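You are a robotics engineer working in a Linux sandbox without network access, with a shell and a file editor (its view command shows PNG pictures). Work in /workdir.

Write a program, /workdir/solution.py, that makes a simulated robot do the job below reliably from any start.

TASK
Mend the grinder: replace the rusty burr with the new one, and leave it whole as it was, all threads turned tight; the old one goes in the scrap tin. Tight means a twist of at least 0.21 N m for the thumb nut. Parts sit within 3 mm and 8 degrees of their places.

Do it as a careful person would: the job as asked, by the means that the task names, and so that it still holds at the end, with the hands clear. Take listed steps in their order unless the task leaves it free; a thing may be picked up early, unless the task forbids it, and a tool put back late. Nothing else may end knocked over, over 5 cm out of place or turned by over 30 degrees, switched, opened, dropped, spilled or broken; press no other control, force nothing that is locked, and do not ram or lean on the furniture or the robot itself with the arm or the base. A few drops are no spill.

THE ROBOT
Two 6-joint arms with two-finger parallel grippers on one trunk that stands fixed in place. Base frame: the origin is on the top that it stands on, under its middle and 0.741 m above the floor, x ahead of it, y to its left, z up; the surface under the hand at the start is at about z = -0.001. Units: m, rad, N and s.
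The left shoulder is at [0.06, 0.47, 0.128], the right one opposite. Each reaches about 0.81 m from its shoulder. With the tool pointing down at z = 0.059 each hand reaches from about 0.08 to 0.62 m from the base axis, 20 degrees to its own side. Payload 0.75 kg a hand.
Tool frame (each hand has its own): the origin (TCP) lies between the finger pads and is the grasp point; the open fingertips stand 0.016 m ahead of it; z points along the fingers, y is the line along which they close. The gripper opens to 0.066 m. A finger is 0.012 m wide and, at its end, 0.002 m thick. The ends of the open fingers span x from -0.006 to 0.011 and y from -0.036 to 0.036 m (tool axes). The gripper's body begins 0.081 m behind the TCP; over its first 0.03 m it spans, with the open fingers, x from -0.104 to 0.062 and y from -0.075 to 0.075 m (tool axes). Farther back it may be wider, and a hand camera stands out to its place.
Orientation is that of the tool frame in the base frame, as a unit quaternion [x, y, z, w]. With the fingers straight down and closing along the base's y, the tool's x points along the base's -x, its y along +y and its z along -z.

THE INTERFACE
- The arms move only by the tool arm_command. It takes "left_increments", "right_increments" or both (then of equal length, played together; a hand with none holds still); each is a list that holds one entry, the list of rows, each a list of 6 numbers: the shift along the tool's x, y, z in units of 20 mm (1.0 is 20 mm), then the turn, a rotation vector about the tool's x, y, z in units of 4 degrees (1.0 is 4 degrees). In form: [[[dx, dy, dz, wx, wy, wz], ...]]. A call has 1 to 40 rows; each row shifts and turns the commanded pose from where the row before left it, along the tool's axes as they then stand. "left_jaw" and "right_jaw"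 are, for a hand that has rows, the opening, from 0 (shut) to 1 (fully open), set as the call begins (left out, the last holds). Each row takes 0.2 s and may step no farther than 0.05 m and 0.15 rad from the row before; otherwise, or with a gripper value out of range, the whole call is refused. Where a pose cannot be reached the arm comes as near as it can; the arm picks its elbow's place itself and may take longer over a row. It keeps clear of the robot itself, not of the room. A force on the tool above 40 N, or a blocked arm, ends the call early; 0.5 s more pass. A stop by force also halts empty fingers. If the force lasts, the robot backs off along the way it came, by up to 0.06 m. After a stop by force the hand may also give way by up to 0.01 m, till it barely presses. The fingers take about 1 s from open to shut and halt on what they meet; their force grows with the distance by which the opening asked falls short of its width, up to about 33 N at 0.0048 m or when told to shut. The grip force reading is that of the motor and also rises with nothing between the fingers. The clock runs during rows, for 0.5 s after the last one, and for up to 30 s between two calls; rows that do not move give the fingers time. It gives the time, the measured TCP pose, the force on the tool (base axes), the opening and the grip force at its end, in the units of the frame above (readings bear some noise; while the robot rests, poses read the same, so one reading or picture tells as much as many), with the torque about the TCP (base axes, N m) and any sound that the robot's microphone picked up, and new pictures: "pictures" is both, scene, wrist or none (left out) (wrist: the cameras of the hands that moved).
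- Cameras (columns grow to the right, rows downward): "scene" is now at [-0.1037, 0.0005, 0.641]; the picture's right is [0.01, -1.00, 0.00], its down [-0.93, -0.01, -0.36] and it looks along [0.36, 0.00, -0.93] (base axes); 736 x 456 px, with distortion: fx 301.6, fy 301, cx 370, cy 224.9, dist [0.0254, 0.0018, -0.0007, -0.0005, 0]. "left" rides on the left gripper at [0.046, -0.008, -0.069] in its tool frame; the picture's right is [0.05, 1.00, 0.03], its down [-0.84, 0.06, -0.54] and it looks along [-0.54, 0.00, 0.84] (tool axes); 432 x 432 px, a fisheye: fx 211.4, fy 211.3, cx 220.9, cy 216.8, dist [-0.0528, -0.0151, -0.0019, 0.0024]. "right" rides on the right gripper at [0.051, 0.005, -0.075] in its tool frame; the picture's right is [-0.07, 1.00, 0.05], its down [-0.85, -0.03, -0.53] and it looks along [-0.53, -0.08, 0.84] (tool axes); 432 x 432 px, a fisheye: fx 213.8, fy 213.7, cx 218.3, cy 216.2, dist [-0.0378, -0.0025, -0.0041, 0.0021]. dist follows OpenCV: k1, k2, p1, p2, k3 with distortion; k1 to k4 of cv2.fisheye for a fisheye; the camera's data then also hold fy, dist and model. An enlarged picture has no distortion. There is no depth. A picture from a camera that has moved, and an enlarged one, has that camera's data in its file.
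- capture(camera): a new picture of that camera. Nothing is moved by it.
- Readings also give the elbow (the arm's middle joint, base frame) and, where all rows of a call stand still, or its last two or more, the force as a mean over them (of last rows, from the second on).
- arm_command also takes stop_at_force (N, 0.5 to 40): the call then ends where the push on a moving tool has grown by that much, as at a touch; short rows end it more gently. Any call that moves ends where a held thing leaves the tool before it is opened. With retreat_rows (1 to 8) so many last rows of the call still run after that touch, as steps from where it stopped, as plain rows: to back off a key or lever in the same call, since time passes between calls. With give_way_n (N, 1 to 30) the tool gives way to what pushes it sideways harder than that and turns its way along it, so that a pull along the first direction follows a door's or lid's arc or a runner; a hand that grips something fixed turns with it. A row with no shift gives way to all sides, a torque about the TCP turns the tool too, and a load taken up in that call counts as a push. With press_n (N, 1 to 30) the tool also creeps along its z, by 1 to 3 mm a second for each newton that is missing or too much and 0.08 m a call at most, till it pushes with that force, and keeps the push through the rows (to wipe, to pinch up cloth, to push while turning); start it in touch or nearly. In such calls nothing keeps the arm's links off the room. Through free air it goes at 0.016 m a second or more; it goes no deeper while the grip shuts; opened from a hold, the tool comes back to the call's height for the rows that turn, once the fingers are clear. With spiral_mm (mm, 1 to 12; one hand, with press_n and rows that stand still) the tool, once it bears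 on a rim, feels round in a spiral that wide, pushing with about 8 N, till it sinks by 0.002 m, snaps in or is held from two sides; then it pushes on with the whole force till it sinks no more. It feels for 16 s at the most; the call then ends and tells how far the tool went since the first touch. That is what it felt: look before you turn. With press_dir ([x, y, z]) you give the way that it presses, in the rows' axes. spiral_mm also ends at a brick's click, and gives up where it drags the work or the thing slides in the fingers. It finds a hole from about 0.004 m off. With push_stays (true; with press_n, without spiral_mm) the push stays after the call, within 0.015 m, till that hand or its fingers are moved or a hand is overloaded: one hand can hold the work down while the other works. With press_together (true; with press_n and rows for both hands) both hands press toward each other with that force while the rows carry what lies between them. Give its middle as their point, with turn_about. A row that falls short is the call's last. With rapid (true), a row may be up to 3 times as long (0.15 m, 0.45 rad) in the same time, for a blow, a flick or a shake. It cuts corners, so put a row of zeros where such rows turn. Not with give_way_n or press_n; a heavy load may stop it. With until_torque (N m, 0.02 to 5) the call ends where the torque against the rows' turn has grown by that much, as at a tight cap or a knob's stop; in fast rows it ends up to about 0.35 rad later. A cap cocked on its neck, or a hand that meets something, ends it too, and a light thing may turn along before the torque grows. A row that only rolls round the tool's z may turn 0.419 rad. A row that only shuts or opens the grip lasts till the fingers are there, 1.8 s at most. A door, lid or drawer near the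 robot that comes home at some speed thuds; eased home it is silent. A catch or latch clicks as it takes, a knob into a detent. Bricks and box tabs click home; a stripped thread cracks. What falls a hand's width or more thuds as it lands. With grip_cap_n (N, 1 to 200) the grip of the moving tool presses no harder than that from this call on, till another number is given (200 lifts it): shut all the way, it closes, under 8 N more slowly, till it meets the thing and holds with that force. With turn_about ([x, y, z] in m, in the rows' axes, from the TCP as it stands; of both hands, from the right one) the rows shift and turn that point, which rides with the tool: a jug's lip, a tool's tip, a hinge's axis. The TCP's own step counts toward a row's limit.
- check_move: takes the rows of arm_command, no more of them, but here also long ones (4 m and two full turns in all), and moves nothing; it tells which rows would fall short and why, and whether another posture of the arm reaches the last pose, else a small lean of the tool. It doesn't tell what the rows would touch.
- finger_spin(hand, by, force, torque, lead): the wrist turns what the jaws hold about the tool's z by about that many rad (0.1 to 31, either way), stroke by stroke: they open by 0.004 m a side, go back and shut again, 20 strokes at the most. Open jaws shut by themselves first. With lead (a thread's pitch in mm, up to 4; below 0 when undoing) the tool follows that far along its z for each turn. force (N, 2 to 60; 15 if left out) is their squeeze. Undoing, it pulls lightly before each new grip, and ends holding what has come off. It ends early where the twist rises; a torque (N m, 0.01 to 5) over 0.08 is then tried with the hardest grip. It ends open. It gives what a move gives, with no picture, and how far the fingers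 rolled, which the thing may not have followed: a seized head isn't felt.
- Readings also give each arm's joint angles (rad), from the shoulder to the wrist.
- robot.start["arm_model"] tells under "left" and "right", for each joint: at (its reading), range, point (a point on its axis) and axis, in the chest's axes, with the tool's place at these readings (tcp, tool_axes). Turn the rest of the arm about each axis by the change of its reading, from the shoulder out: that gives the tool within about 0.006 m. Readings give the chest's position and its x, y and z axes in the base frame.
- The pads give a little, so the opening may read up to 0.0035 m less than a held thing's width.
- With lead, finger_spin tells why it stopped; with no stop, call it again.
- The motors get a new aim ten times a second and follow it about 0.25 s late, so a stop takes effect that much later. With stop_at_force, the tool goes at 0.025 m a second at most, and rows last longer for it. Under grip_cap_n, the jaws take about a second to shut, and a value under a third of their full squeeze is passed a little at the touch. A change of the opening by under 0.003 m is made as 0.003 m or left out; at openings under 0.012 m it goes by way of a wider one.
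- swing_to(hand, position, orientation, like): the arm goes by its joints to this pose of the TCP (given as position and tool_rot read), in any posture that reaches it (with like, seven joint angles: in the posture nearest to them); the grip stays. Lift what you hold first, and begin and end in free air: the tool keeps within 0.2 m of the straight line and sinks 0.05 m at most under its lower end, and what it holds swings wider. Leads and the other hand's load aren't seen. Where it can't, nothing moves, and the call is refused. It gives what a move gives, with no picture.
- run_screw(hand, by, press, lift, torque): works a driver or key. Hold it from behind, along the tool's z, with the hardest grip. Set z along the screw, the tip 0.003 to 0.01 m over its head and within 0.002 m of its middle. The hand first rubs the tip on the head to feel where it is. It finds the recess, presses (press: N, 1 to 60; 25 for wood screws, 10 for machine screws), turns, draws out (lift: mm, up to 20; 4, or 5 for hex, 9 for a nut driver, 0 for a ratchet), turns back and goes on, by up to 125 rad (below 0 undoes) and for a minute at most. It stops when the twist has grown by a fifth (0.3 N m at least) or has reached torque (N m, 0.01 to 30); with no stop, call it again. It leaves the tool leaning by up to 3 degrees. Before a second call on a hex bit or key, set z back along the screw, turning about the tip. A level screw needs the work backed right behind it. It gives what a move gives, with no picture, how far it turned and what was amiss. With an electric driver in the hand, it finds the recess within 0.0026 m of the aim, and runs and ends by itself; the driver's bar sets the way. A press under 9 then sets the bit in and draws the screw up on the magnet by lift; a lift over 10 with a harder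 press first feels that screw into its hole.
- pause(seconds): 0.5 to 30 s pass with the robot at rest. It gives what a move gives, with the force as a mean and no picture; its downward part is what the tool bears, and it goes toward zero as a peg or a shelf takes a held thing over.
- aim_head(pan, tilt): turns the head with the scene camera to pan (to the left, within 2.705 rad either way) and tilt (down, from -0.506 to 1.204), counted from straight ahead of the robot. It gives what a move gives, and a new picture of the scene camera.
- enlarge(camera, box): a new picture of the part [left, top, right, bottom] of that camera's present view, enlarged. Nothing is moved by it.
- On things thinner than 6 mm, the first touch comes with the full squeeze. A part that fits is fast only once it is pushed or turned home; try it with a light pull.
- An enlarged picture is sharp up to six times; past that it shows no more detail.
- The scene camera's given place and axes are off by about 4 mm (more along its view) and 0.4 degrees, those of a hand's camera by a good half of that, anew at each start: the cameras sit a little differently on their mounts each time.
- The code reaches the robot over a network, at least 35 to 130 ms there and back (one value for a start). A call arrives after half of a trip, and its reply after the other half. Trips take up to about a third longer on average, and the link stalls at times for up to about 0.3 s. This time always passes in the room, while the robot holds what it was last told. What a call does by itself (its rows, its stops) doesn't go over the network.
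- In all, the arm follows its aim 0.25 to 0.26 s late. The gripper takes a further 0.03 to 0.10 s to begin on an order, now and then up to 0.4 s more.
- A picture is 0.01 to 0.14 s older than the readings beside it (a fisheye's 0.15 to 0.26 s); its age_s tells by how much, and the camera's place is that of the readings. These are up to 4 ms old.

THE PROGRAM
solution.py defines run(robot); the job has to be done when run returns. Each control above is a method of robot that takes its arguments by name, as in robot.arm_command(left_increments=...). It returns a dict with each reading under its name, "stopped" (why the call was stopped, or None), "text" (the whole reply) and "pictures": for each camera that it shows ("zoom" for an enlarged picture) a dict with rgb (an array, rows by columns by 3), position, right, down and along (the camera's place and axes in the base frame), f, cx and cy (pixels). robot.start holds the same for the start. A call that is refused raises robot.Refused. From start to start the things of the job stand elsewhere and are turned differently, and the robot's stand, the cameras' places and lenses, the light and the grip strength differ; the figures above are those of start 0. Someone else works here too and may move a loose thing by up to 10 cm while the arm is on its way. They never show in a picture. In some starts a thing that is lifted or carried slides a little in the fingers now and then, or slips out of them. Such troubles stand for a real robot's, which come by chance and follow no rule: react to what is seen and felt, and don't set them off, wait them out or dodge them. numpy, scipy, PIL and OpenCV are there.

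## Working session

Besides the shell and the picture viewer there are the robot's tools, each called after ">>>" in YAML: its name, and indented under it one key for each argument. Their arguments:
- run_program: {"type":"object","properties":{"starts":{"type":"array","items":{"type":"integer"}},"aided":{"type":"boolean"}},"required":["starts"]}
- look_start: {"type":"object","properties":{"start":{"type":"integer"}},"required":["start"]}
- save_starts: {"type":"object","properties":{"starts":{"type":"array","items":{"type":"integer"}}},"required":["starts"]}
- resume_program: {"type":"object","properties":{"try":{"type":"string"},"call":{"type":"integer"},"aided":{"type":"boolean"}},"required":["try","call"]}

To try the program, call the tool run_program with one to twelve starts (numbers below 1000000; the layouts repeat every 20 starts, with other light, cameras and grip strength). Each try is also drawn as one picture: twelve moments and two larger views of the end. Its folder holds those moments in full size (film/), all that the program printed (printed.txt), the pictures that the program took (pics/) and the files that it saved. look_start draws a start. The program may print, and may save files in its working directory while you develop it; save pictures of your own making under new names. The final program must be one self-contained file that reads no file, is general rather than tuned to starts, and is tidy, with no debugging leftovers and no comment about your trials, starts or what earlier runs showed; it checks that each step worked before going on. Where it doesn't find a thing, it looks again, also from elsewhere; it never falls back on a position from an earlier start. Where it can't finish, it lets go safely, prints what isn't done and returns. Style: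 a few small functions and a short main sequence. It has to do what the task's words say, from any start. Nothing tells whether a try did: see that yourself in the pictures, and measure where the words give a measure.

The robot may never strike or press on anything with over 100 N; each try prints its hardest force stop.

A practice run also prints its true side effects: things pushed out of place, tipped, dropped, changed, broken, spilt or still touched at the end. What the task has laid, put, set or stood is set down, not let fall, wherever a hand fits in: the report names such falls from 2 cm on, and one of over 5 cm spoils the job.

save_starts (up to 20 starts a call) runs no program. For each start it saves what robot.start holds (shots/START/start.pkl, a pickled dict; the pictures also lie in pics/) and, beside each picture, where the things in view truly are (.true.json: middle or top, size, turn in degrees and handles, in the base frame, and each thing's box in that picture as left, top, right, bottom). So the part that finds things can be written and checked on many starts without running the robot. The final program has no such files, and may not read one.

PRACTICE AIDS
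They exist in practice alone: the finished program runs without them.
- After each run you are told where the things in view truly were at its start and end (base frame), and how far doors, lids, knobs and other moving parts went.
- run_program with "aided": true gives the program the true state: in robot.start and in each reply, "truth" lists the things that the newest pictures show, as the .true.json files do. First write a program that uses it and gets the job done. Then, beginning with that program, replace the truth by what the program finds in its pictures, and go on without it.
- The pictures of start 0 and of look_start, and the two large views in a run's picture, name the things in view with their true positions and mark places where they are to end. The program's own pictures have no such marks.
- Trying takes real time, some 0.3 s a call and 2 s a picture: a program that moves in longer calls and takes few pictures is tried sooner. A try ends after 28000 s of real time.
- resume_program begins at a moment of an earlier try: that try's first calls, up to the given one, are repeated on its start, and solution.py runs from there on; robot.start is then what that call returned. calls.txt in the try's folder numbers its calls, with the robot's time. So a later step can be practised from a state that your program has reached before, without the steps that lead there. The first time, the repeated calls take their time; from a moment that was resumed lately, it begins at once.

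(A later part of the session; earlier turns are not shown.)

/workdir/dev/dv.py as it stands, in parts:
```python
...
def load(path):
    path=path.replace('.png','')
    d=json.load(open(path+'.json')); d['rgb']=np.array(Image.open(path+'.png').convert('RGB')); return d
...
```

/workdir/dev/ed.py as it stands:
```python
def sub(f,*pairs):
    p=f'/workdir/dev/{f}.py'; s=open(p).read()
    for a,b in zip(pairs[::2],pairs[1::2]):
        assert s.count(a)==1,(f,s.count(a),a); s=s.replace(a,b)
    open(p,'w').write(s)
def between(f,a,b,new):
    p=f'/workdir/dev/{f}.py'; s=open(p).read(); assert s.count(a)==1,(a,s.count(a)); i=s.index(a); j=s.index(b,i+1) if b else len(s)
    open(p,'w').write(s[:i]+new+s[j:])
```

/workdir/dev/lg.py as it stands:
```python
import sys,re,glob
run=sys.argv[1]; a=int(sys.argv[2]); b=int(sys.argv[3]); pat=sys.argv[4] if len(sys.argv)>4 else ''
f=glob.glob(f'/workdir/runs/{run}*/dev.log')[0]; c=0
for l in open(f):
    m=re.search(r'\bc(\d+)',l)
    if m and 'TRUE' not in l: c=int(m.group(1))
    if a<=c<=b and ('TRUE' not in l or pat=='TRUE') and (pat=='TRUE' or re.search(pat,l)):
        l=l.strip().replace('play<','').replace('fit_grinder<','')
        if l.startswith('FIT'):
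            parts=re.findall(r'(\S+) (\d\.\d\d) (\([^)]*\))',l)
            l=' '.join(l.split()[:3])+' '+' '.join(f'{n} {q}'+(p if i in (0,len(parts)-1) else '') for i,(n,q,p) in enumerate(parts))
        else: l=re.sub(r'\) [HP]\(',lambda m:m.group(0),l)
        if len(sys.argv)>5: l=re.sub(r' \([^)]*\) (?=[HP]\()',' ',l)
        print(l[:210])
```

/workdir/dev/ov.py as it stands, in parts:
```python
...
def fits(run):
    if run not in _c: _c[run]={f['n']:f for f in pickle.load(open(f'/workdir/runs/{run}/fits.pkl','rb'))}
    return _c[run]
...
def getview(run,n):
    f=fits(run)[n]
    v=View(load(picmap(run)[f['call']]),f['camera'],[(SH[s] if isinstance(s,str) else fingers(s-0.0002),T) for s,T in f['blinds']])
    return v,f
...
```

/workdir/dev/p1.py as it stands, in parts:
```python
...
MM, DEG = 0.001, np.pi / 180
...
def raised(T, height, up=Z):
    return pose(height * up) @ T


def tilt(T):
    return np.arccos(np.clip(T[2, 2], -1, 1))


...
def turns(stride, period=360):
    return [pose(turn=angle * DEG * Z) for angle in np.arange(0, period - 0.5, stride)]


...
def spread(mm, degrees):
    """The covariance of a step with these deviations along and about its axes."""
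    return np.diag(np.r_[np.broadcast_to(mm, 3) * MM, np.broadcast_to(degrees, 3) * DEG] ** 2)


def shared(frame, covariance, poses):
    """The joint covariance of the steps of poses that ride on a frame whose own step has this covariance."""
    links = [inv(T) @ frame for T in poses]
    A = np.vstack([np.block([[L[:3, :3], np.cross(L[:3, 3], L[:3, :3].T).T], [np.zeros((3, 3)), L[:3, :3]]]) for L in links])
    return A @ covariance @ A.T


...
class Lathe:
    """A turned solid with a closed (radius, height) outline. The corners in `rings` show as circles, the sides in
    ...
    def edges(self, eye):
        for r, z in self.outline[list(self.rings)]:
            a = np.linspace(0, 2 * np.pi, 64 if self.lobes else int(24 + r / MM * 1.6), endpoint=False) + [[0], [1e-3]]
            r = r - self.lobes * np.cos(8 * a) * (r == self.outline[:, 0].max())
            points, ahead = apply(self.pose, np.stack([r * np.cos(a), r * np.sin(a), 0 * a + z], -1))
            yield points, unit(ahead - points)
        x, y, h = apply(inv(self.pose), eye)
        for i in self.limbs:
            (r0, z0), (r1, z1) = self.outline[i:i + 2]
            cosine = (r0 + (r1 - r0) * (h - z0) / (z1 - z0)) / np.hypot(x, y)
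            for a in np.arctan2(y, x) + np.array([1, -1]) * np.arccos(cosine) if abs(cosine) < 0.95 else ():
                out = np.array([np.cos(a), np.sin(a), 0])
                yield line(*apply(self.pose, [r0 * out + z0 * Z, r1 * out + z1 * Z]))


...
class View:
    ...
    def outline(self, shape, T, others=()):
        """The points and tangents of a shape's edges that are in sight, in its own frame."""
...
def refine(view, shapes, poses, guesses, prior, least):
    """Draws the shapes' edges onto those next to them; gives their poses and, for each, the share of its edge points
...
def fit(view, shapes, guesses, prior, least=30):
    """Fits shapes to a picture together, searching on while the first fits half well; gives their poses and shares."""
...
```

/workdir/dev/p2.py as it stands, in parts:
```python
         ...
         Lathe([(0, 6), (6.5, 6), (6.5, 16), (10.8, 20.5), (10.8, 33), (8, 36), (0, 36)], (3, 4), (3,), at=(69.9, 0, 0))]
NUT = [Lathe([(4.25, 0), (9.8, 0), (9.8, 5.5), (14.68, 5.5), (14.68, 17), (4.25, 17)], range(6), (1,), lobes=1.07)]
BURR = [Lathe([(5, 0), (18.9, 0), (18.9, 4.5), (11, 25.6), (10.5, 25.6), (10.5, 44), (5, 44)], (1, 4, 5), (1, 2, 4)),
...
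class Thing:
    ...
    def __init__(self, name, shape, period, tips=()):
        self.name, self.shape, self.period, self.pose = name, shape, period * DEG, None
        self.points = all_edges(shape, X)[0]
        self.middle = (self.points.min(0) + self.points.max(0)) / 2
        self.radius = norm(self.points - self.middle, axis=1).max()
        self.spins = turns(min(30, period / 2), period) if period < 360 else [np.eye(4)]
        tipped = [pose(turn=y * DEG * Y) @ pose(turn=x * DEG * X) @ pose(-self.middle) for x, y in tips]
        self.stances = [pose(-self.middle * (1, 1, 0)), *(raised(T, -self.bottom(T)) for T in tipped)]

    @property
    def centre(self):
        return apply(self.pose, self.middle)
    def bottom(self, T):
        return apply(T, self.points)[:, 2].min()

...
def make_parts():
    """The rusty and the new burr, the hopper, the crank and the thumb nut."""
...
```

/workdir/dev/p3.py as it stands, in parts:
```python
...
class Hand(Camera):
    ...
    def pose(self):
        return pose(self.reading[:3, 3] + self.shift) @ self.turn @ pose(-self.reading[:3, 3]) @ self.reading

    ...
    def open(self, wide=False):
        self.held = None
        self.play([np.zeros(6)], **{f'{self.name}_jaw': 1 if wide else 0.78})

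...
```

View /workdir/dev/v1.png

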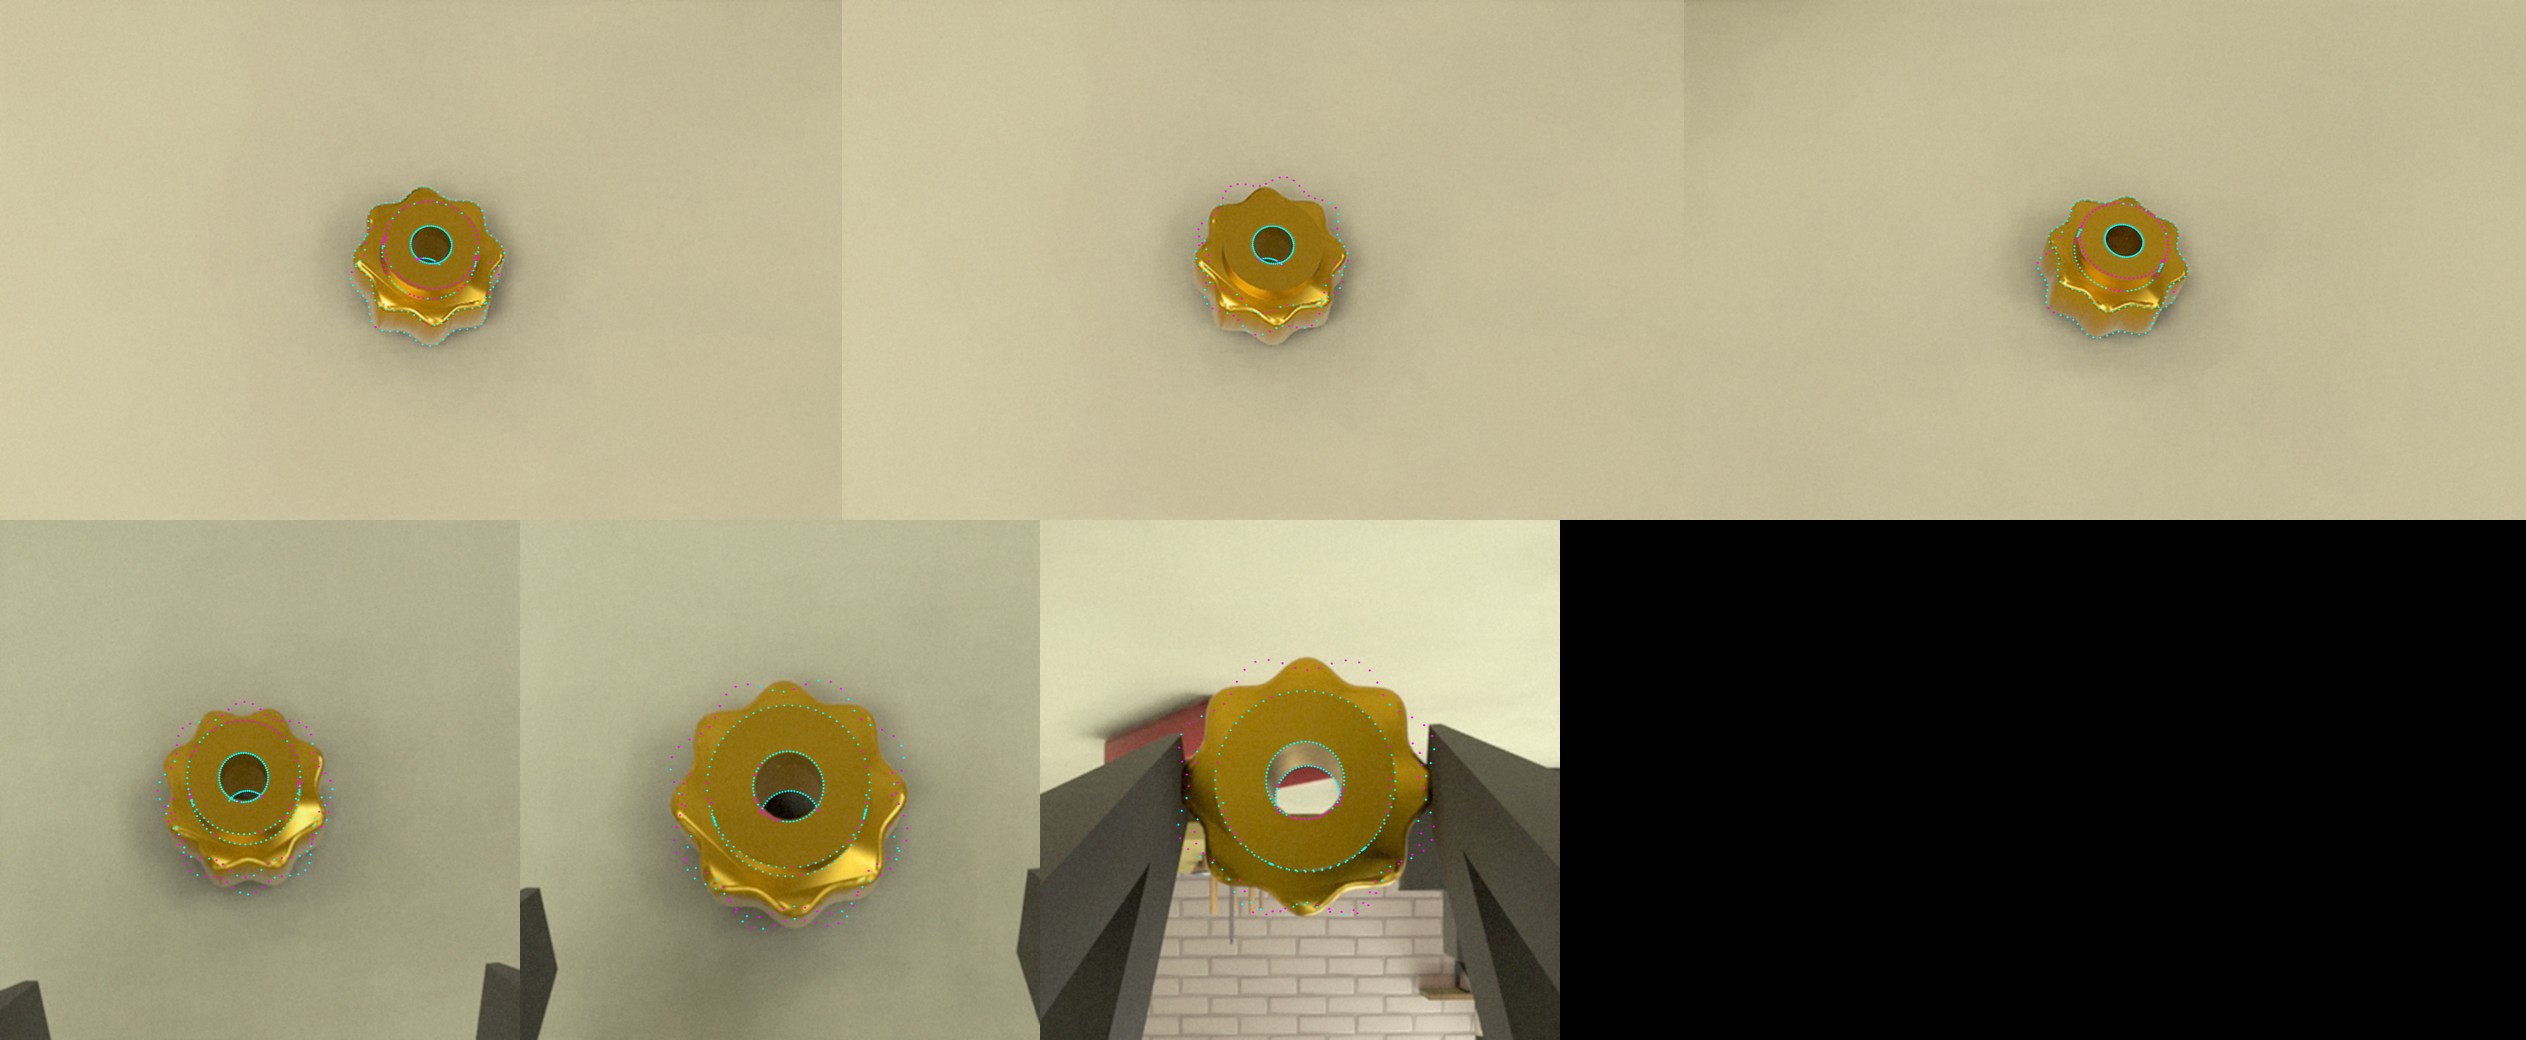

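```bash
cd /workdir/dev; cat > t16.py <<'EOF'
from ov import *
import ov
# nut-only fits with high share, by stance
rows=[]
for d in sorted(glob.glob('/workdir/runs/02[4-6]_*')):
    run=os.path.basename(d)
    if not os.path.exists(d+'/fits.pkl'): continue
    for n,f in fits(run).items():
        if f['names']==['nut'] and f['shares'][0]>0.58:
            rows.append((run,n,f['call'],f['who'],round(float(f['shares'][0]),2),round(tilt(f['poses'][0])/DEG)))
pickle.dump(rows,open('nutrows.pkl','wb'))
print(len(rows))
for r in rows:
    if r[5]>30: print(r)
EOF
OMP_NUM_THREADS=1 python3 t16.py
```

```text
468
('025_start0', 110, 184, 'sight<find<ready', 0.77, 91)
('025_start0', 111, 184, 'sight<find<ready', 0.74, 91)
('025_start0', 124, 204, 'sight<look_again<pick_up', 0.79, 93)
('025_start0', 125, 204, 'sight<look_again<pick_up', 0.77, 92)
('025_start0', 126, 208, 'sight<find<ready', 0.75, 91)
('025_start0', 127, 215, 'sight<look_again<pick_up', 0.88, 91)
('025_start0', 128, 215, 'sight<look_again<pick_up', 0.87, 91)
('025_start0', 129, 219, 'sight<look_again<pick_up', 0.8, 93)
('025_start0', 130, 240, 'see_held<set_down<stand_ready', 0.77, 88)
('025_start0', 131, 262, 'sight<look_again<set_down', 0.68, 92)
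('025_start0', 132, 265, 'sight<find<stand_ready', 0.83, 92)
('025_start0', 133, 271, 'sight<look_again<pick_up', 0.89, 89)
('025_start0', 134, 271, 'sight<look_again<pick_up', 0.85, 89)
('025_start0', 135, 277, 'sight<look_again<pick_up', 0.83, 89)
('025_start12', 90, 168, 'sight<find<ready', 1.0, 92)
('025_start12', 91, 168, 'sight<find<ready', 0.98, 92)
('025_start12', 205, 291, 'sight<find<ready', 0.93, 91)
('025_start12', 206, 291, 'sight<find<ready', 0.89, 91)
('025_start12', 221, 314, 'sight<look_again<pick_up', 0.77, 92)
('025_start12', 222, 314, 'sight<look_again<pick_up', 0.8, 90)
('025_start12', 223, 319, 'sight<look_again<pick_up', 0.65, 92)
('025_start12', 224, 339, 'see_held<set_down<stand_ready', 0.65, 91)
('025_start12', 225, 364, 'sight<look_again<set_down', 0.75, 93)
('025_start12', 226, 367, 'sight<find<stand_ready', 0.69, 92)
('025_start12', 227, 374, 'sight<look_again<pick_up', 0.85, 90)
('025_start12', 228, 374, 'sight<look_again<pick_up', 0.83, 90)
('025_start12', 229, 378, 'sight<look_again<pick_up', 0.65, 92)
('025_start12', 230, 398, 'see_held<set_down<stand_ready', 0.69, 89)
('025_start12', 231, 423, 'sight<look_again<set_down', 0.87, 88)
('025_start12', 232, 427, 'sight<find<stand_ready', 0.77, 90)
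('025_start12', 233, 434, 'sight<look_again<pick_up', 0.8, 91)
('025_start12', 234, 434, 'sight<look_again<pick_up', 0.76, 91)
('025_start12', 235, 441, 'sight<look_again<pick_up', 0.85, 90)
('025_start19', 26, 84, 'sight<find<ready', 0.65, 180)
('025_start19', 27, 84, 'sight<find<ready', 0.62, 180)
('025_start19', 54, 104, 'sight<find<ready', 0.59, 179)
('025_start19', 55, 104, 'sight<find<ready', 0.61, 179)
('025_start19', 76, 130, 'sight<find<ready', 0.75, 179)
('025_start19', 77, 130, 'sight<find<ready', 0.76, 179)
('025_start19', 78, 132, 'sight<find<ready', 0.58, 90)
('025_start19', 80, 134, 'sight<find<ready', 0.6, 90)
('025_start19', 98, 158, 'sight<look_again<pick_up', 0.83, 178)
('025_start19', 99, 158, 'sight<look_again<pick_up', 0.82, 178)
('025_start19', 100, 165, 'sight<look_again<pick_up', 0.61, 179)
('025_start19', 101, 185, 'see_held<set_down<stand_ready', 0.58, 90)
('025_start19', 102, 209, 'sight<look_again<set_down', 0.63, 89)
('025_start19', 103, 212, 'sight<find<stand_ready', 0.74, 90)
('025_start19', 104, 219, 'sight<look_again<pick_up', 0.85, 91)
('025_start19', 105, 219, 'sight<look_again<pick_up', 0.81, 91)
('025_start19', 106, 223, 'sight<look_again<pick_up', 0.73, 88)
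('025_start19', 107, 243, 'see_held<set_down<stand_ready', 0.66, 90)
('025_start19', 108, 267, 'sight<look_again<set_down', 0.65, 90)
('025_start19', 109, 270, 'sight<find<stand_ready', 0.79, 91)
('025_start19', 110, 276, 'sight<look_again<pick_up', 0.74, 91)
('025_start19', 111, 276, 'sight<look_again<pick_up', 0.71, 91)
('025_start19', 112, 280, 'sight<look_again<pick_up', 0.79, 91)
('025_start19', 202, 445, 'sight<find<ready', 0.77, 91)
('025_start19', 203, 445, 'sight<find<ready', 0.7, 90)
('025_start19', 216, 466, 'sight<look_again<pick_up', 0.85, 90)
('025_start19', 217, 466, 'sight<look_again<pick_up', 0.86, 90)
('025_start19', 218, 470, 'sight<look_again<pick_up', 0.74, 93)
('025_start19', 219, 490, 'see_held<set_down<stand_ready', 0.68, 91)
('025_start19', 220, 514, 'sight<look_again<set_down', 0.79, 91)
('025_start19', 221, 517, 'sight<find<stand_ready', 0.63, 91)
('025_start19', 222, 523, 'sight<look_again<pick_up', 0.75, 92)
('025_start19', 223, 523, 'sight<look_again<pick_up', 0.77, 91)
('025_start19', 224, 527, 'sight<look_again<pick_up', 0.8, 92)
('025_start4', 154, 254, 'sight<find<ready', 0.78, 90)
('025_start4', 155, 254, 'sight<find<ready', 0.73, 90)
('025_start4', 275, 383, 'sight<find<ready', 0.72, 90)
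('025_start4', 276, 383, 'sight<find<ready', 0.74, 90)
('025_start4', 396, 515, 'sight<find<ready', 0.7, 90)
('025_start4', 397, 515, 'sight<find<ready', 0.66, 89)
('025_start7', 54, 142, 'sight<find<ready', 0.61, 179)
('025_start7', 55, 142, 'sight<find<ready', 0.61, 179)
('025_start7', 78, 158, 'sight<find<ready', 0.65, 180)
('025_start7', 79, 158, 'sight<find<ready', 0.64, 180)
('025_start9', 56, 157, 'sight<find<ready', 0.65, 180)
('025_start9', 57, 157, 'sight<find<ready', 0.64, 180)
('025_start9', 80, 173, 'sight<find<ready', 0.61, 180)
('025_start9', 81, 173, 'sight<find<ready', 0.59, 179)
('025_start9', 106, 204, 'sight<find<ready', 0.82, 179)
('025_start9', 107, 204, 'sight<find<ready', 0.83, 179)
('025_start9', 110, 208, 'sight<find<ready', 0.6, 89)
('025_start9', 111, 208, 'sight<find<ready', 0.59, 90)
('025_start9', 128, 231, 'sight<look_again<pick_up', 0.82, 179)
('025_start9', 129, 231, 'sight<look_again<pick_up', 0.82, 179)
('025_start9', 130, 238, 'sight<look_again<pick_up', 0.76, 179)
('025_start9', 131, 258, 'see_held<set_down<stand_ready', 0.62, 90)
('025_start9', 132, 286, 'sight<look_again<set_down', 0.71, 91)
('025_start9', 133, 290, 'sight<find<stand_ready', 0.79, 90)
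('025_start9', 134, 297, 'sight<look_again<pick_up', 0.79, 90)
('025_start9', 135, 297, 'sight<look_again<pick_up', 0.8, 90)
('025_start9', 136, 301, 'sight<look_again<pick_up', 0.75, 91)
('025_start9', 137, 321, 'see_held<set_down<stand_ready', 0.75, 92)
('025_start9', 138, 345, 'sight<look_again<set_down', 0.77, 91)
('025_start9', 139, 348, 'sight<find<stand_ready', 0.7, 91)
('025_start9', 140, 354, 'sight<look_again<pick_up', 0.81, 90)
('025_start9', 141, 354, 'sight<look_again<pick_up', 0.82, 90)
('025_start9', 142, 358, 'sight<look_again<pick_up', 0.79, 90)
('026_start39', 26, 79, 'sight<find<lay_aside', 0.67, 179)
('026_start39', 27, 79, 'sight<find<lay_aside', 0.67, 179)
('026_start39', 203, 593, 'sight<find<mount', 0.7, 180)
('026_start39', 204, 593, 'sight<find<mount', 0.71, 180)
('026_start39', 227, 610, 'sight<look_again<pick_up', 0.63, 179)
('026_start39', 228, 610, 'sight<look_again<pick_up', 0.64, 179)
('026_start39', 229, 617, 'sight<look_again<pick_up', 0.67, 178)
('026_start39', 230, 638, 'see_held<set_down<stand_ready', 0.67, 89)
('026_start39', 231, 663, 'sight<look_again<set_down', 0.64, 89)
('026_start39', 232, 666, 'sight<find<stand_ready', 0.82, 90)
('026_start39', 233, 673, 'sight<look_again<pick_up', 0.76, 90)
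('026_start39', 234, 673, 'sight<look_again<pick_up', 0.71, 90)
('026_start39', 235, 677, 'sight<look_again<pick_up', 0.68, 91)
('026_start39', 270, 718, 'sight<find<mount', 0.78, 90)
('026_start39', 271, 718, 'sight<find<mount', 0.66, 89)
('026_start39', 284, 738, 'sight<look_again<pick_up', 0.73, 90)
('026_start39', 285, 738, 'sight<look_again<pick_up', 0.72, 90)
('026_start39', 286, 742, 'sight<look_again<pick_up', 0.68, 91)
('026_start39', 287, 763, 'see_held<set_down<stand_ready', 0.65, 89)
('026_start39', 288, 788, 'sight<look_again<set_down', 0.68, 91)
('026_start39', 289, 791, 'sight<find<stand_ready', 0.89, 90)
('026_start39', 290, 798, 'sight<look_again<pick_up', 0.86, 91)
('026_start39', 291, 798, 'sight<look_again<pick_up', 0.87, 91)
('026_start39', 292, 802, 'sight<look_again<pick_up', 0.79, 90)
('026_start39', 293, 823, 'see_held<set_down<stand_ready', 0.61, 90)
('026_start39', 294, 848, 'sight<look_again<set_down', 0.75, 92)
('026_start39', 295, 851, 'sight<find<stand_ready', 0.8, 92)
('026_start39', 296, 857, 'sight<look_again<pick_up', 0.89, 90)
('026_start39', 297, 857, 'sight<look_again<pick_up', 0.91, 90)
('026_start39', 298, 862, 'sight<look_again<pick_up', 0.78, 90)
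```

```bash
cd /workdir/dev; OMP_NUM_THREADS=1 python3 ov.py 026_start39 235 287 293 025_start9 130 131 025_start19 100
```

```text
(no output)
```

View /workdir/dev/v1.png

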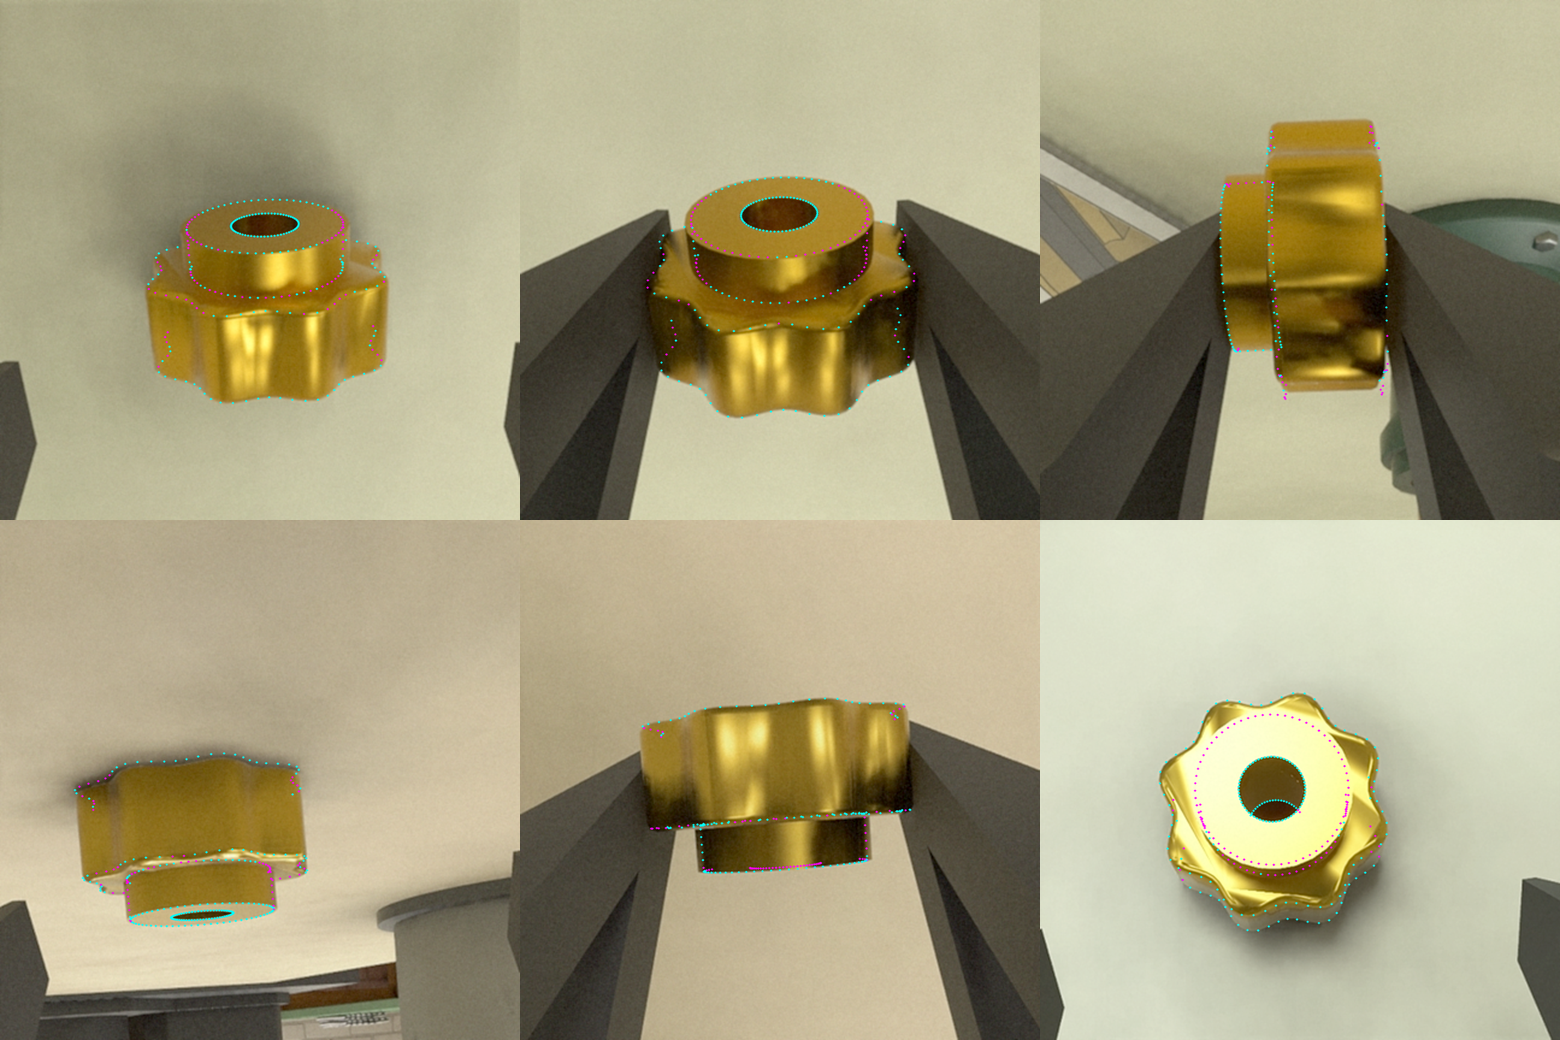

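```bash
cd /workdir/dev; cp p1.py old/p1_026.py; cp p2.py old/p2_026.py; cp p3.py old/p3_026.py; cp p4.py old/p4_026.py
python3 - <<'EOF'
from ed import *
sub('p1',"""            a = np.linspace(0, 2 * np.pi, 64 if self.lobes else int(24 + r / MM * 1.6), endpoint=False) + [[0], [1e-3]]
            r = r - self.lobes * np.cos(8 * a) * (r == self.outline[:, 0].max())
""","""            lobes = self.lobes * (r == self.outline[:, 0].max())
            a = np.linspace(0, 2 * np.pi, 96 if lobes else int(24 + r / MM * 1.6), endpoint=False) + [[0], [1e-3]]
            r = r - lobes * np.cos(8 * a)
""")
EOF
cat > t17.py <<'EOF'
from ov import *
rows=[r for r in pickle.load(open('nutrows.pkl','rb')) if r[5]>30 and 'find' not in r[3] and not (r[0]=='026_start39' and 227<=r[1]<=231)]
seen=set(); data=[]
for r in rows:
    if (r[0],r[2]) in seen: continue
    seen.add((r[0],r[2])); v,f=getview(r[0],r[1]); data.append((v,f['poses'][0]))
print(len(data))
def nut(c,h,H=17,z0=0): return [Lathe([(4.25, z0), (c, z0), (c, h), (14.68, h), (14.68, H), (4.25, H)], range(6), (1,), lobes=1.07)]
def ev(*a):
    N=nut(*a); s=[refine(v,[N],[T],[T],spread(3,5),110)[1][0] for v,T in data]; print(a,np.mean(s).round(3),np.sort(s)[:5].round(2),flush=True)
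for c in (9.8,10.1,10.3,10.5,10.7): ev(c,5.5)
for h in (5.2,5.8,6.1): ev(10.3,h)
for z0 in (-0.3,0.3): ev(10.3,5.5,17,z0)
EOF
OMP_NUM_THREADS=1 python3 t17.py
```

```text
55
(9.8, 5.5) 0.726 [0.57 0.58 0.6  0.62 0.62]
(10.1, 5.5) 0.747 [0.58 0.6  0.61 0.61 0.63]
(10.3, 5.5) 0.762 [0.55 0.59 0.63 0.63 0.66]
(10.5, 5.5) 0.743 [0.56 0.56 0.59 0.61 0.61]
(10.7, 5.5) 0.721 [0.56 0.56 0.56 0.59 0.61]
(10.3, 5.2) 0.766 [0.54 0.62 0.63 0.64 0.66]
(10.3, 5.8) 0.73 [0.54 0.57 0.58 0.59 0.59]
(10.3, 6.1) 0.693 [0.45 0.5  0.52 0.53 0.55]
(10.3, 5.5, 17, -0.3) 0.728 [0.47 0.5  0.58 0.59 0.6 ]
(10.3, 5.5, 17, 0.3) 0.754 [0.51 0.57 0.62 0.63 0.63]
```

```bash
cd /workdir/dev; python3 - <<'EOF'
from ed import *
sub('p2',"(4.25, 0), (9.8, 0), (9.8, 5.5), (14.68, 5.5)","(4.25, 0), (10.3, 0), (10.3, 5.3), (14.68, 5.3)")
EOF
cat > t18.py <<'EOF'
from ov import *
from multiprocessing import Pool
rows=pickle.load(open('nutrows.pkl','rb'))
best={}
for r in rows:
    k=(r[0],r[2])
    if k not in best or r[4]>best[k][4]: best[k]=r
rows=list(best.values())
rows=[r for i,r in enumerate(rows) if r[5]>150 or r[0]=='026_start39' and r[1]<232 or i%2==0]
nut=make_parts()[-1]
FLIP=pose(nut.middle,np.pi*X)@pose(-nut.middle)
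def job(r):
    v,f=getview(r[0],r[1]); out=[]
    g=f['guesses'][0]; T=f['poses'][0]
    again=fit(v,[NUT],[g],f['prior'],110 if 'sight' in r[3] else 30)
    for F in (np.eye(4),FLIP):
        for S in nut.spins:
            G=T@F@S
            out.append(fit(v,[NUT],[G],shared(T,f['prior'],[G]),110 if 'sight' in r[3] else 30)[1][0])
    return r,again[1][0],norm((again[0][0]-T)[:3,3])*1e3,out
with Pool(2) as p: res=p.map(job,rows)
pickle.dump(res,open('t18.pkl','wb'))
for r,a,d,o in sorted(res,key=lambda x:(x[0][5]//60,x[0][3][:11],x[1])):
    print(r[0][1:],r[1],r[3][:11],r[5],'old',r[4],'new %.2f d%.1f'%(a,d),'same %.2f flip %.2f'%(max(o[:2]),max(o[2:])))
EOF
time OMP_NUM_THREADS=1 python3 t18.py > o1.txt; wc -l o1.txt; awk '($8<0.72 || $11-$13<0.12 || $4>150)' o1.txt
```

```text
198 o1.txt
26_start36 188 see_held<li 1 old 0.71 new 0.66 d0.8 same 0.66 flip 0.42
26_start31 183 see_held<li 1 old 0.71 new 0.67 d0.7 same 0.67 flip 0.42
26_start33 177 see_held<li 0 old 0.8 new 0.67 d0.2 same 0.71 flip 0.49
24_start37 201 see_held<li 1 old 0.68 new 0.68 d0.3 same 0.66 flip 0.43
24_start3 253 see_held<li 1 old 0.67 new 0.69 d1.0 same 0.69 flip 0.44
26_start38 339 see_held<li 0 old 0.71 new 0.69 d0.1 same 0.68 flip 0.46
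26_start26 230 see_held<li 1 old 0.74 new 0.70 d0.3 same 0.71 flip 0.46
26_start23 190 see_held<li 1 old 0.72 new 0.71 d0.4 same 0.73 flip 0.50
26_start29 214 see_held<li 1 old 0.79 new 0.71 d0.5 same 0.71 flip 0.47
26_start39 198 see_held<se 2 old 0.62 new 0.50 d5.1 same 0.56 flip 0.76
24_start18 39 see_held<se 0 old 0.68 new 0.65 d0.8 same 0.66 flip 0.45
25_start19 113 see_held<se 1 old 0.81 new 0.70 d4.0 same 0.75 flip 0.67
24_start6 39 see_held<se 1 old 0.7 new 0.71 d0.5 same 0.73 flip 0.48
24_start32 29 see_held<se 0 old 0.71 new 0.71 d0.3 same 0.73 flip 0.53
25_start19 225 see_held<se 2 old 0.82 new 0.74 d4.1 same 0.72 flip 0.69
25_start4 360 sight<find< 0 old 0.6 new 0.33 d0.1 same 0.36 flip 0.44
25_start0 121 sight<find< 0 old 0.66 new 0.33 d9.9 same 0.58 flip 0.51
24_start32 265 sight<find< 1 old 0.58 new 0.41 d1.6 same 0.51 flip 0.33
25_start12 148 sight<find< 1 old 0.59 new 0.51 d1.2 same 0.51 flip 0.42
25_start12 239 sight<find< 1 old 0.75 new 0.65 d0.3 same 0.69 flip 0.47
26_start39 127 sight<find< 1 old 0.67 new 0.65 d1.9 same 0.66 flip 0.91
25_start7 83 sight<find< 0 old 0.77 new 0.65 d0.9 same 0.66 flip 0.90
25_start9 104 sight<find< 0 old 0.62 new 0.68 d3.5 same 0.69 flip 0.88
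25_start19 75 sight<find< 1 old 0.58 new 0.69 d3.5 same 0.69 flip 0.88
26_start39 200 sight<find< 2 old 0.61 new 0.71 d4.0 same 0.71 flip 0.87
25_start4 52 sight<find< 0 old 0.74 new 0.72 d0.3 same 0.71 flip 0.62
26_start39 28 sight<find< 1 old 0.72 new 0.75 d2.9 same 0.67 flip 0.89
26_start39 191 sight<find< 1 old 0.7 new 0.76 d2.9 same 0.67 flip 0.88
26_start39 206 sight<find< 0 old 0.63 new 0.79 d3.8 same 0.78 flip 0.89
26_start39 192 sight<look_ 1 old 0.61 new 0.67 d5.3 same 0.65 flip 0.75
25_start7 104 sight<look_ 2 old 0.64 new 0.69 d0.3 same 0.71 flip 0.87
25_start7 106 sight<look_ 3 old 0.67 new 0.71 d2.5 same 0.70 flip 0.85
26_start39 194 sight<look_ 3 old 0.6 new 0.73 d5.5 same 0.73 flip 0.83
26_start39 201 sight<look_ 1 old 0.6 new 0.75 d5.3 same 0.75 flip 0.84
26_start39 199 sight<look_ 1 old 0.61 new 0.76 d6.7 same 0.76 flip 0.84
26_start39 230 see_held<se 89 old 0.67 new 0.58 d3.6 same 0.82 flip 0.71
26_start39 293 see_held<se 90 old 0.61 new 0.61 d0.7 same 0.65 flip 0.38
25_start12 230 see_held<se 89 old 0.69 new 0.69 d2.0 same 0.65 flip 0.37
25_start19 78 sight<find< 90 old 0.58 new 0.64 d0.7 same 0.63 flip 0.64
25_start9 110 sight<find< 89 old 0.6 new 0.69 d0.7 same 0.71 flip 0.64
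25_start19 103 sight<find< 90 old 0.74 new 0.69 d0.9 same 0.68 flip 0.43
25_start19 110 sight<look_ 91 old 0.74 new 0.71 d3.3 same 0.70 flip 0.50
25_start19 218 sight<look_ 93 old 0.74 new 0.73 d0.6 same 0.76 flip 0.67
25_start19 220 sight<look_ 91 old 0.79 new 0.82 d0.7 same 0.78 flip 0.67
25_start19 55 sight<find< 179 old 0.61 new 0.77 d2.9 same 0.79 flip 0.62
25_start7 54 sight<find< 179 old 0.61 new 0.79 d0.1 same 0.82 flip 0.67
25_start9 107 sight<find< 179 old 0.83 new 0.85 d1.2 same 0.86 flip 0.66
25_start19 77 sight<find< 179 old 0.76 new 0.87 d0.7 same 0.87 flip 0.68
26_start39 26 sight<find< 179 old 0.67 new 0.88 d0.3 same 0.89 flip 0.71
25_start9 130 sight<look_ 179 old 0.76 new 0.76 d0.1 same 0.79 flip 0.70
25_start19 98 sight<look_ 178 old 0.83 new 0.82 d1.4 same 0.80 flip 0.59
25_start9 128 sight<look_ 179 old 0.82 new 0.83 d5.9 same 0.84 flip 0.59
25_start19 100 sight<look_ 179 old 0.61 new 0.85 d0.4 same 0.86 flip 0.74
26_start39 229 sight<look_ 178 old 0.67 new 0.87 d6.3 same 0.87 flip 0.59
26_start39 228 sight<look_ 179 old 0.64 new 0.89 d5.7 same 0.89 flip 0.79
25_start9 80 sight<find< 180 old 0.61 new 0.75 d1.2 same 0.78 flip 0.63
25_start19 26 sight<find< 180 old 0.65 new 0.86 d0.2 same 0.86 flip 0.73
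25_start7 78 sight<find< 180 old 0.65 new 0.87 d0.5 same 0.88 flip 0.65
25_start9 56 sight<find< 180 old 0.65 new 0.88 d0.3 same 0.89 flip 0.69
26_start39 204 sight<find< 180 old 0.71 new 0.88 d0.2 same 0.89 flip 0.75
real	1m16.701s
user	2m28.878s
sys	0m1.688s
```

```bash
cd /workdir/dev; python3 - <<'EOF'
from ed import *
sub('p2',"""        self.spins = turns(min(30, period / 2), period) if period < 360 else [np.eye(4)]
""","",
"""*(raised(T, -self.bottom(T)) for T in tipped)]
""","""*(raised(T, -self.bottom(T)) for T in tipped)]
        flips = [inv(self.stances[0]) @ T for T in self.stances if abs(T[2, 2]) > 0.9]
        self.spins = [flip @ turn for flip in flips for turn in turns(min(30, period / 2) if period < 360 else 360, period)]
""")
EOF
python3 lg.py 026_start28 330 620 'scrap|TROUBLE|tin|open' s | grep -v "sight<find.* 0\.[0-4]" | tail -50
```

```text
c353 t449 r open<unscrew H(0.7,-0.5,184.9|h-172.6 t0.3,-10.1) F[ -7 -10  -5] M0.02 w51.2
c371 t471 r open<unscrew H(2.5,-0.2,187.4|h-172.6 t-0.2,-9.8) F[ -7 -10  -4] M-0.02 w51.9
c391 t495 r open<unscrew H(-0.1,-0.3,184.5|h-172.8 t-0.5,-11.4) F[ -6 -10  -4] M0.00 w51.0
c427 t538 r open<set_down H(144.0,-113.5,12.3|h143.8 t-0.2,-12.0) F[1 3 0] M0.02 w51.0
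c438 t553 r open<face_grinder H(448.7,-121.5,315.8|h83.8 t1.7,0.1) F[-4  0 -5] M-0.01 w51.0
c477 t601 r open<set_down H(235.8,-0.4,9.2|h122.4 t-0.2,-16.1) F[ 2 -5  2] M0.01 w51.0
c488 t615 r open<face_grinder H(447.7,-119.6,317.2|h83.8 t1.1,-0.3) F[ 1 -1 -5] M-0.08 w51.7
c535 t673 r open<set_down H(140.8,-246.5,66.8|h160.1 t0.1,-29.0) F[ 0 -1 -2] M0.08 w51.9
FIT53 c546 sight<find<scrap tin 0.99(-0.6,1.3,-1.1|h0.1 t0.0,0.3)
FIT54 c546 sight<find<scrap tin 0.98(0.2,1.4,-1.1|h-29.9 t-0.0,0.3)
FIT59 c547 sight<find<scrap tin 0.60(-0.5,-2.9,-0.3|h0.6 t-0.1,-0.0)
FIT62 c547 sight<find<scrap tin 0.54(10.3,-13.7,1.6|h0.0 t-0.9,1.3)
FIT64 c547 sight<find<scrap tin 0.59(-1.0,2.8,-0.3|h30.5 t0.2,0.1)
FIT65 c548 sight<find<scrap tin 0.58(1.6,-0.2,0.1|h0.4 t-0.3,-0.0)
FIT68 c548 sight<find<scrap tin 0.55(-13.0,-16.0,2.0|h1.1 t-1.0,-1.2)
FIT77 c550 sight<find<scrap tin 0.52(-2.3,1.8,-0.3|h2.5 t-0.2,0.3)
FIT95 c553 sight<find<scrap tin 0.52(2.3,-0.3,-0.1|h3.4 t-2.3,-0.8)
c556 t698 l open<face_grinder H(-489.8,-15.0,313.3|h83.7 t-0.6,0.5) F[ 2 -1  1] M0.01 w51.0
FIT115 c583 see_held<scrap<attempt burr 0.84(0.2,1.9,0.6|h-0.4 t0.1,-0.5)
FIT116 c585 sight<look_again<scrap tin 0.85(-15.5,4.1,-11.5|h-0.0 t-0.5,0.3)
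FIT117 c587 see_held<set_down<scrap burr 0.84(-0.0,-0.0,-0.0|h-0.2 t-0.1,0.1)
c599 t753 l open<set_down H(-150.0,-133.5,39.6|h13.2 t0.6,-30.1) F[ 1 -2  1] M0.04 w52.0
FIT119 c609 sight<find<scrap tin 0.97(16.5,-8.8,-0.7|h0.1 t1.4,-0.5)
TROUBLE c609 the rusty burr is not in the scrap tin
FIT120 c610 sight<find<scrap tin 0.97(0.0,-0.1,-0.3|h-0.0 t-0.0,0.0)
FIT121 c611 sight<find<scrap burr 0.83(1.8,-4.6,-0.1|h-0.3 t-0.4,-0.1)
c612 t768 l open<pick_up H(-486.2,-16.1,316.4|h83.3 t-1.6,-0.1) F[-4 -1 -6] M0.01 w52.0
```

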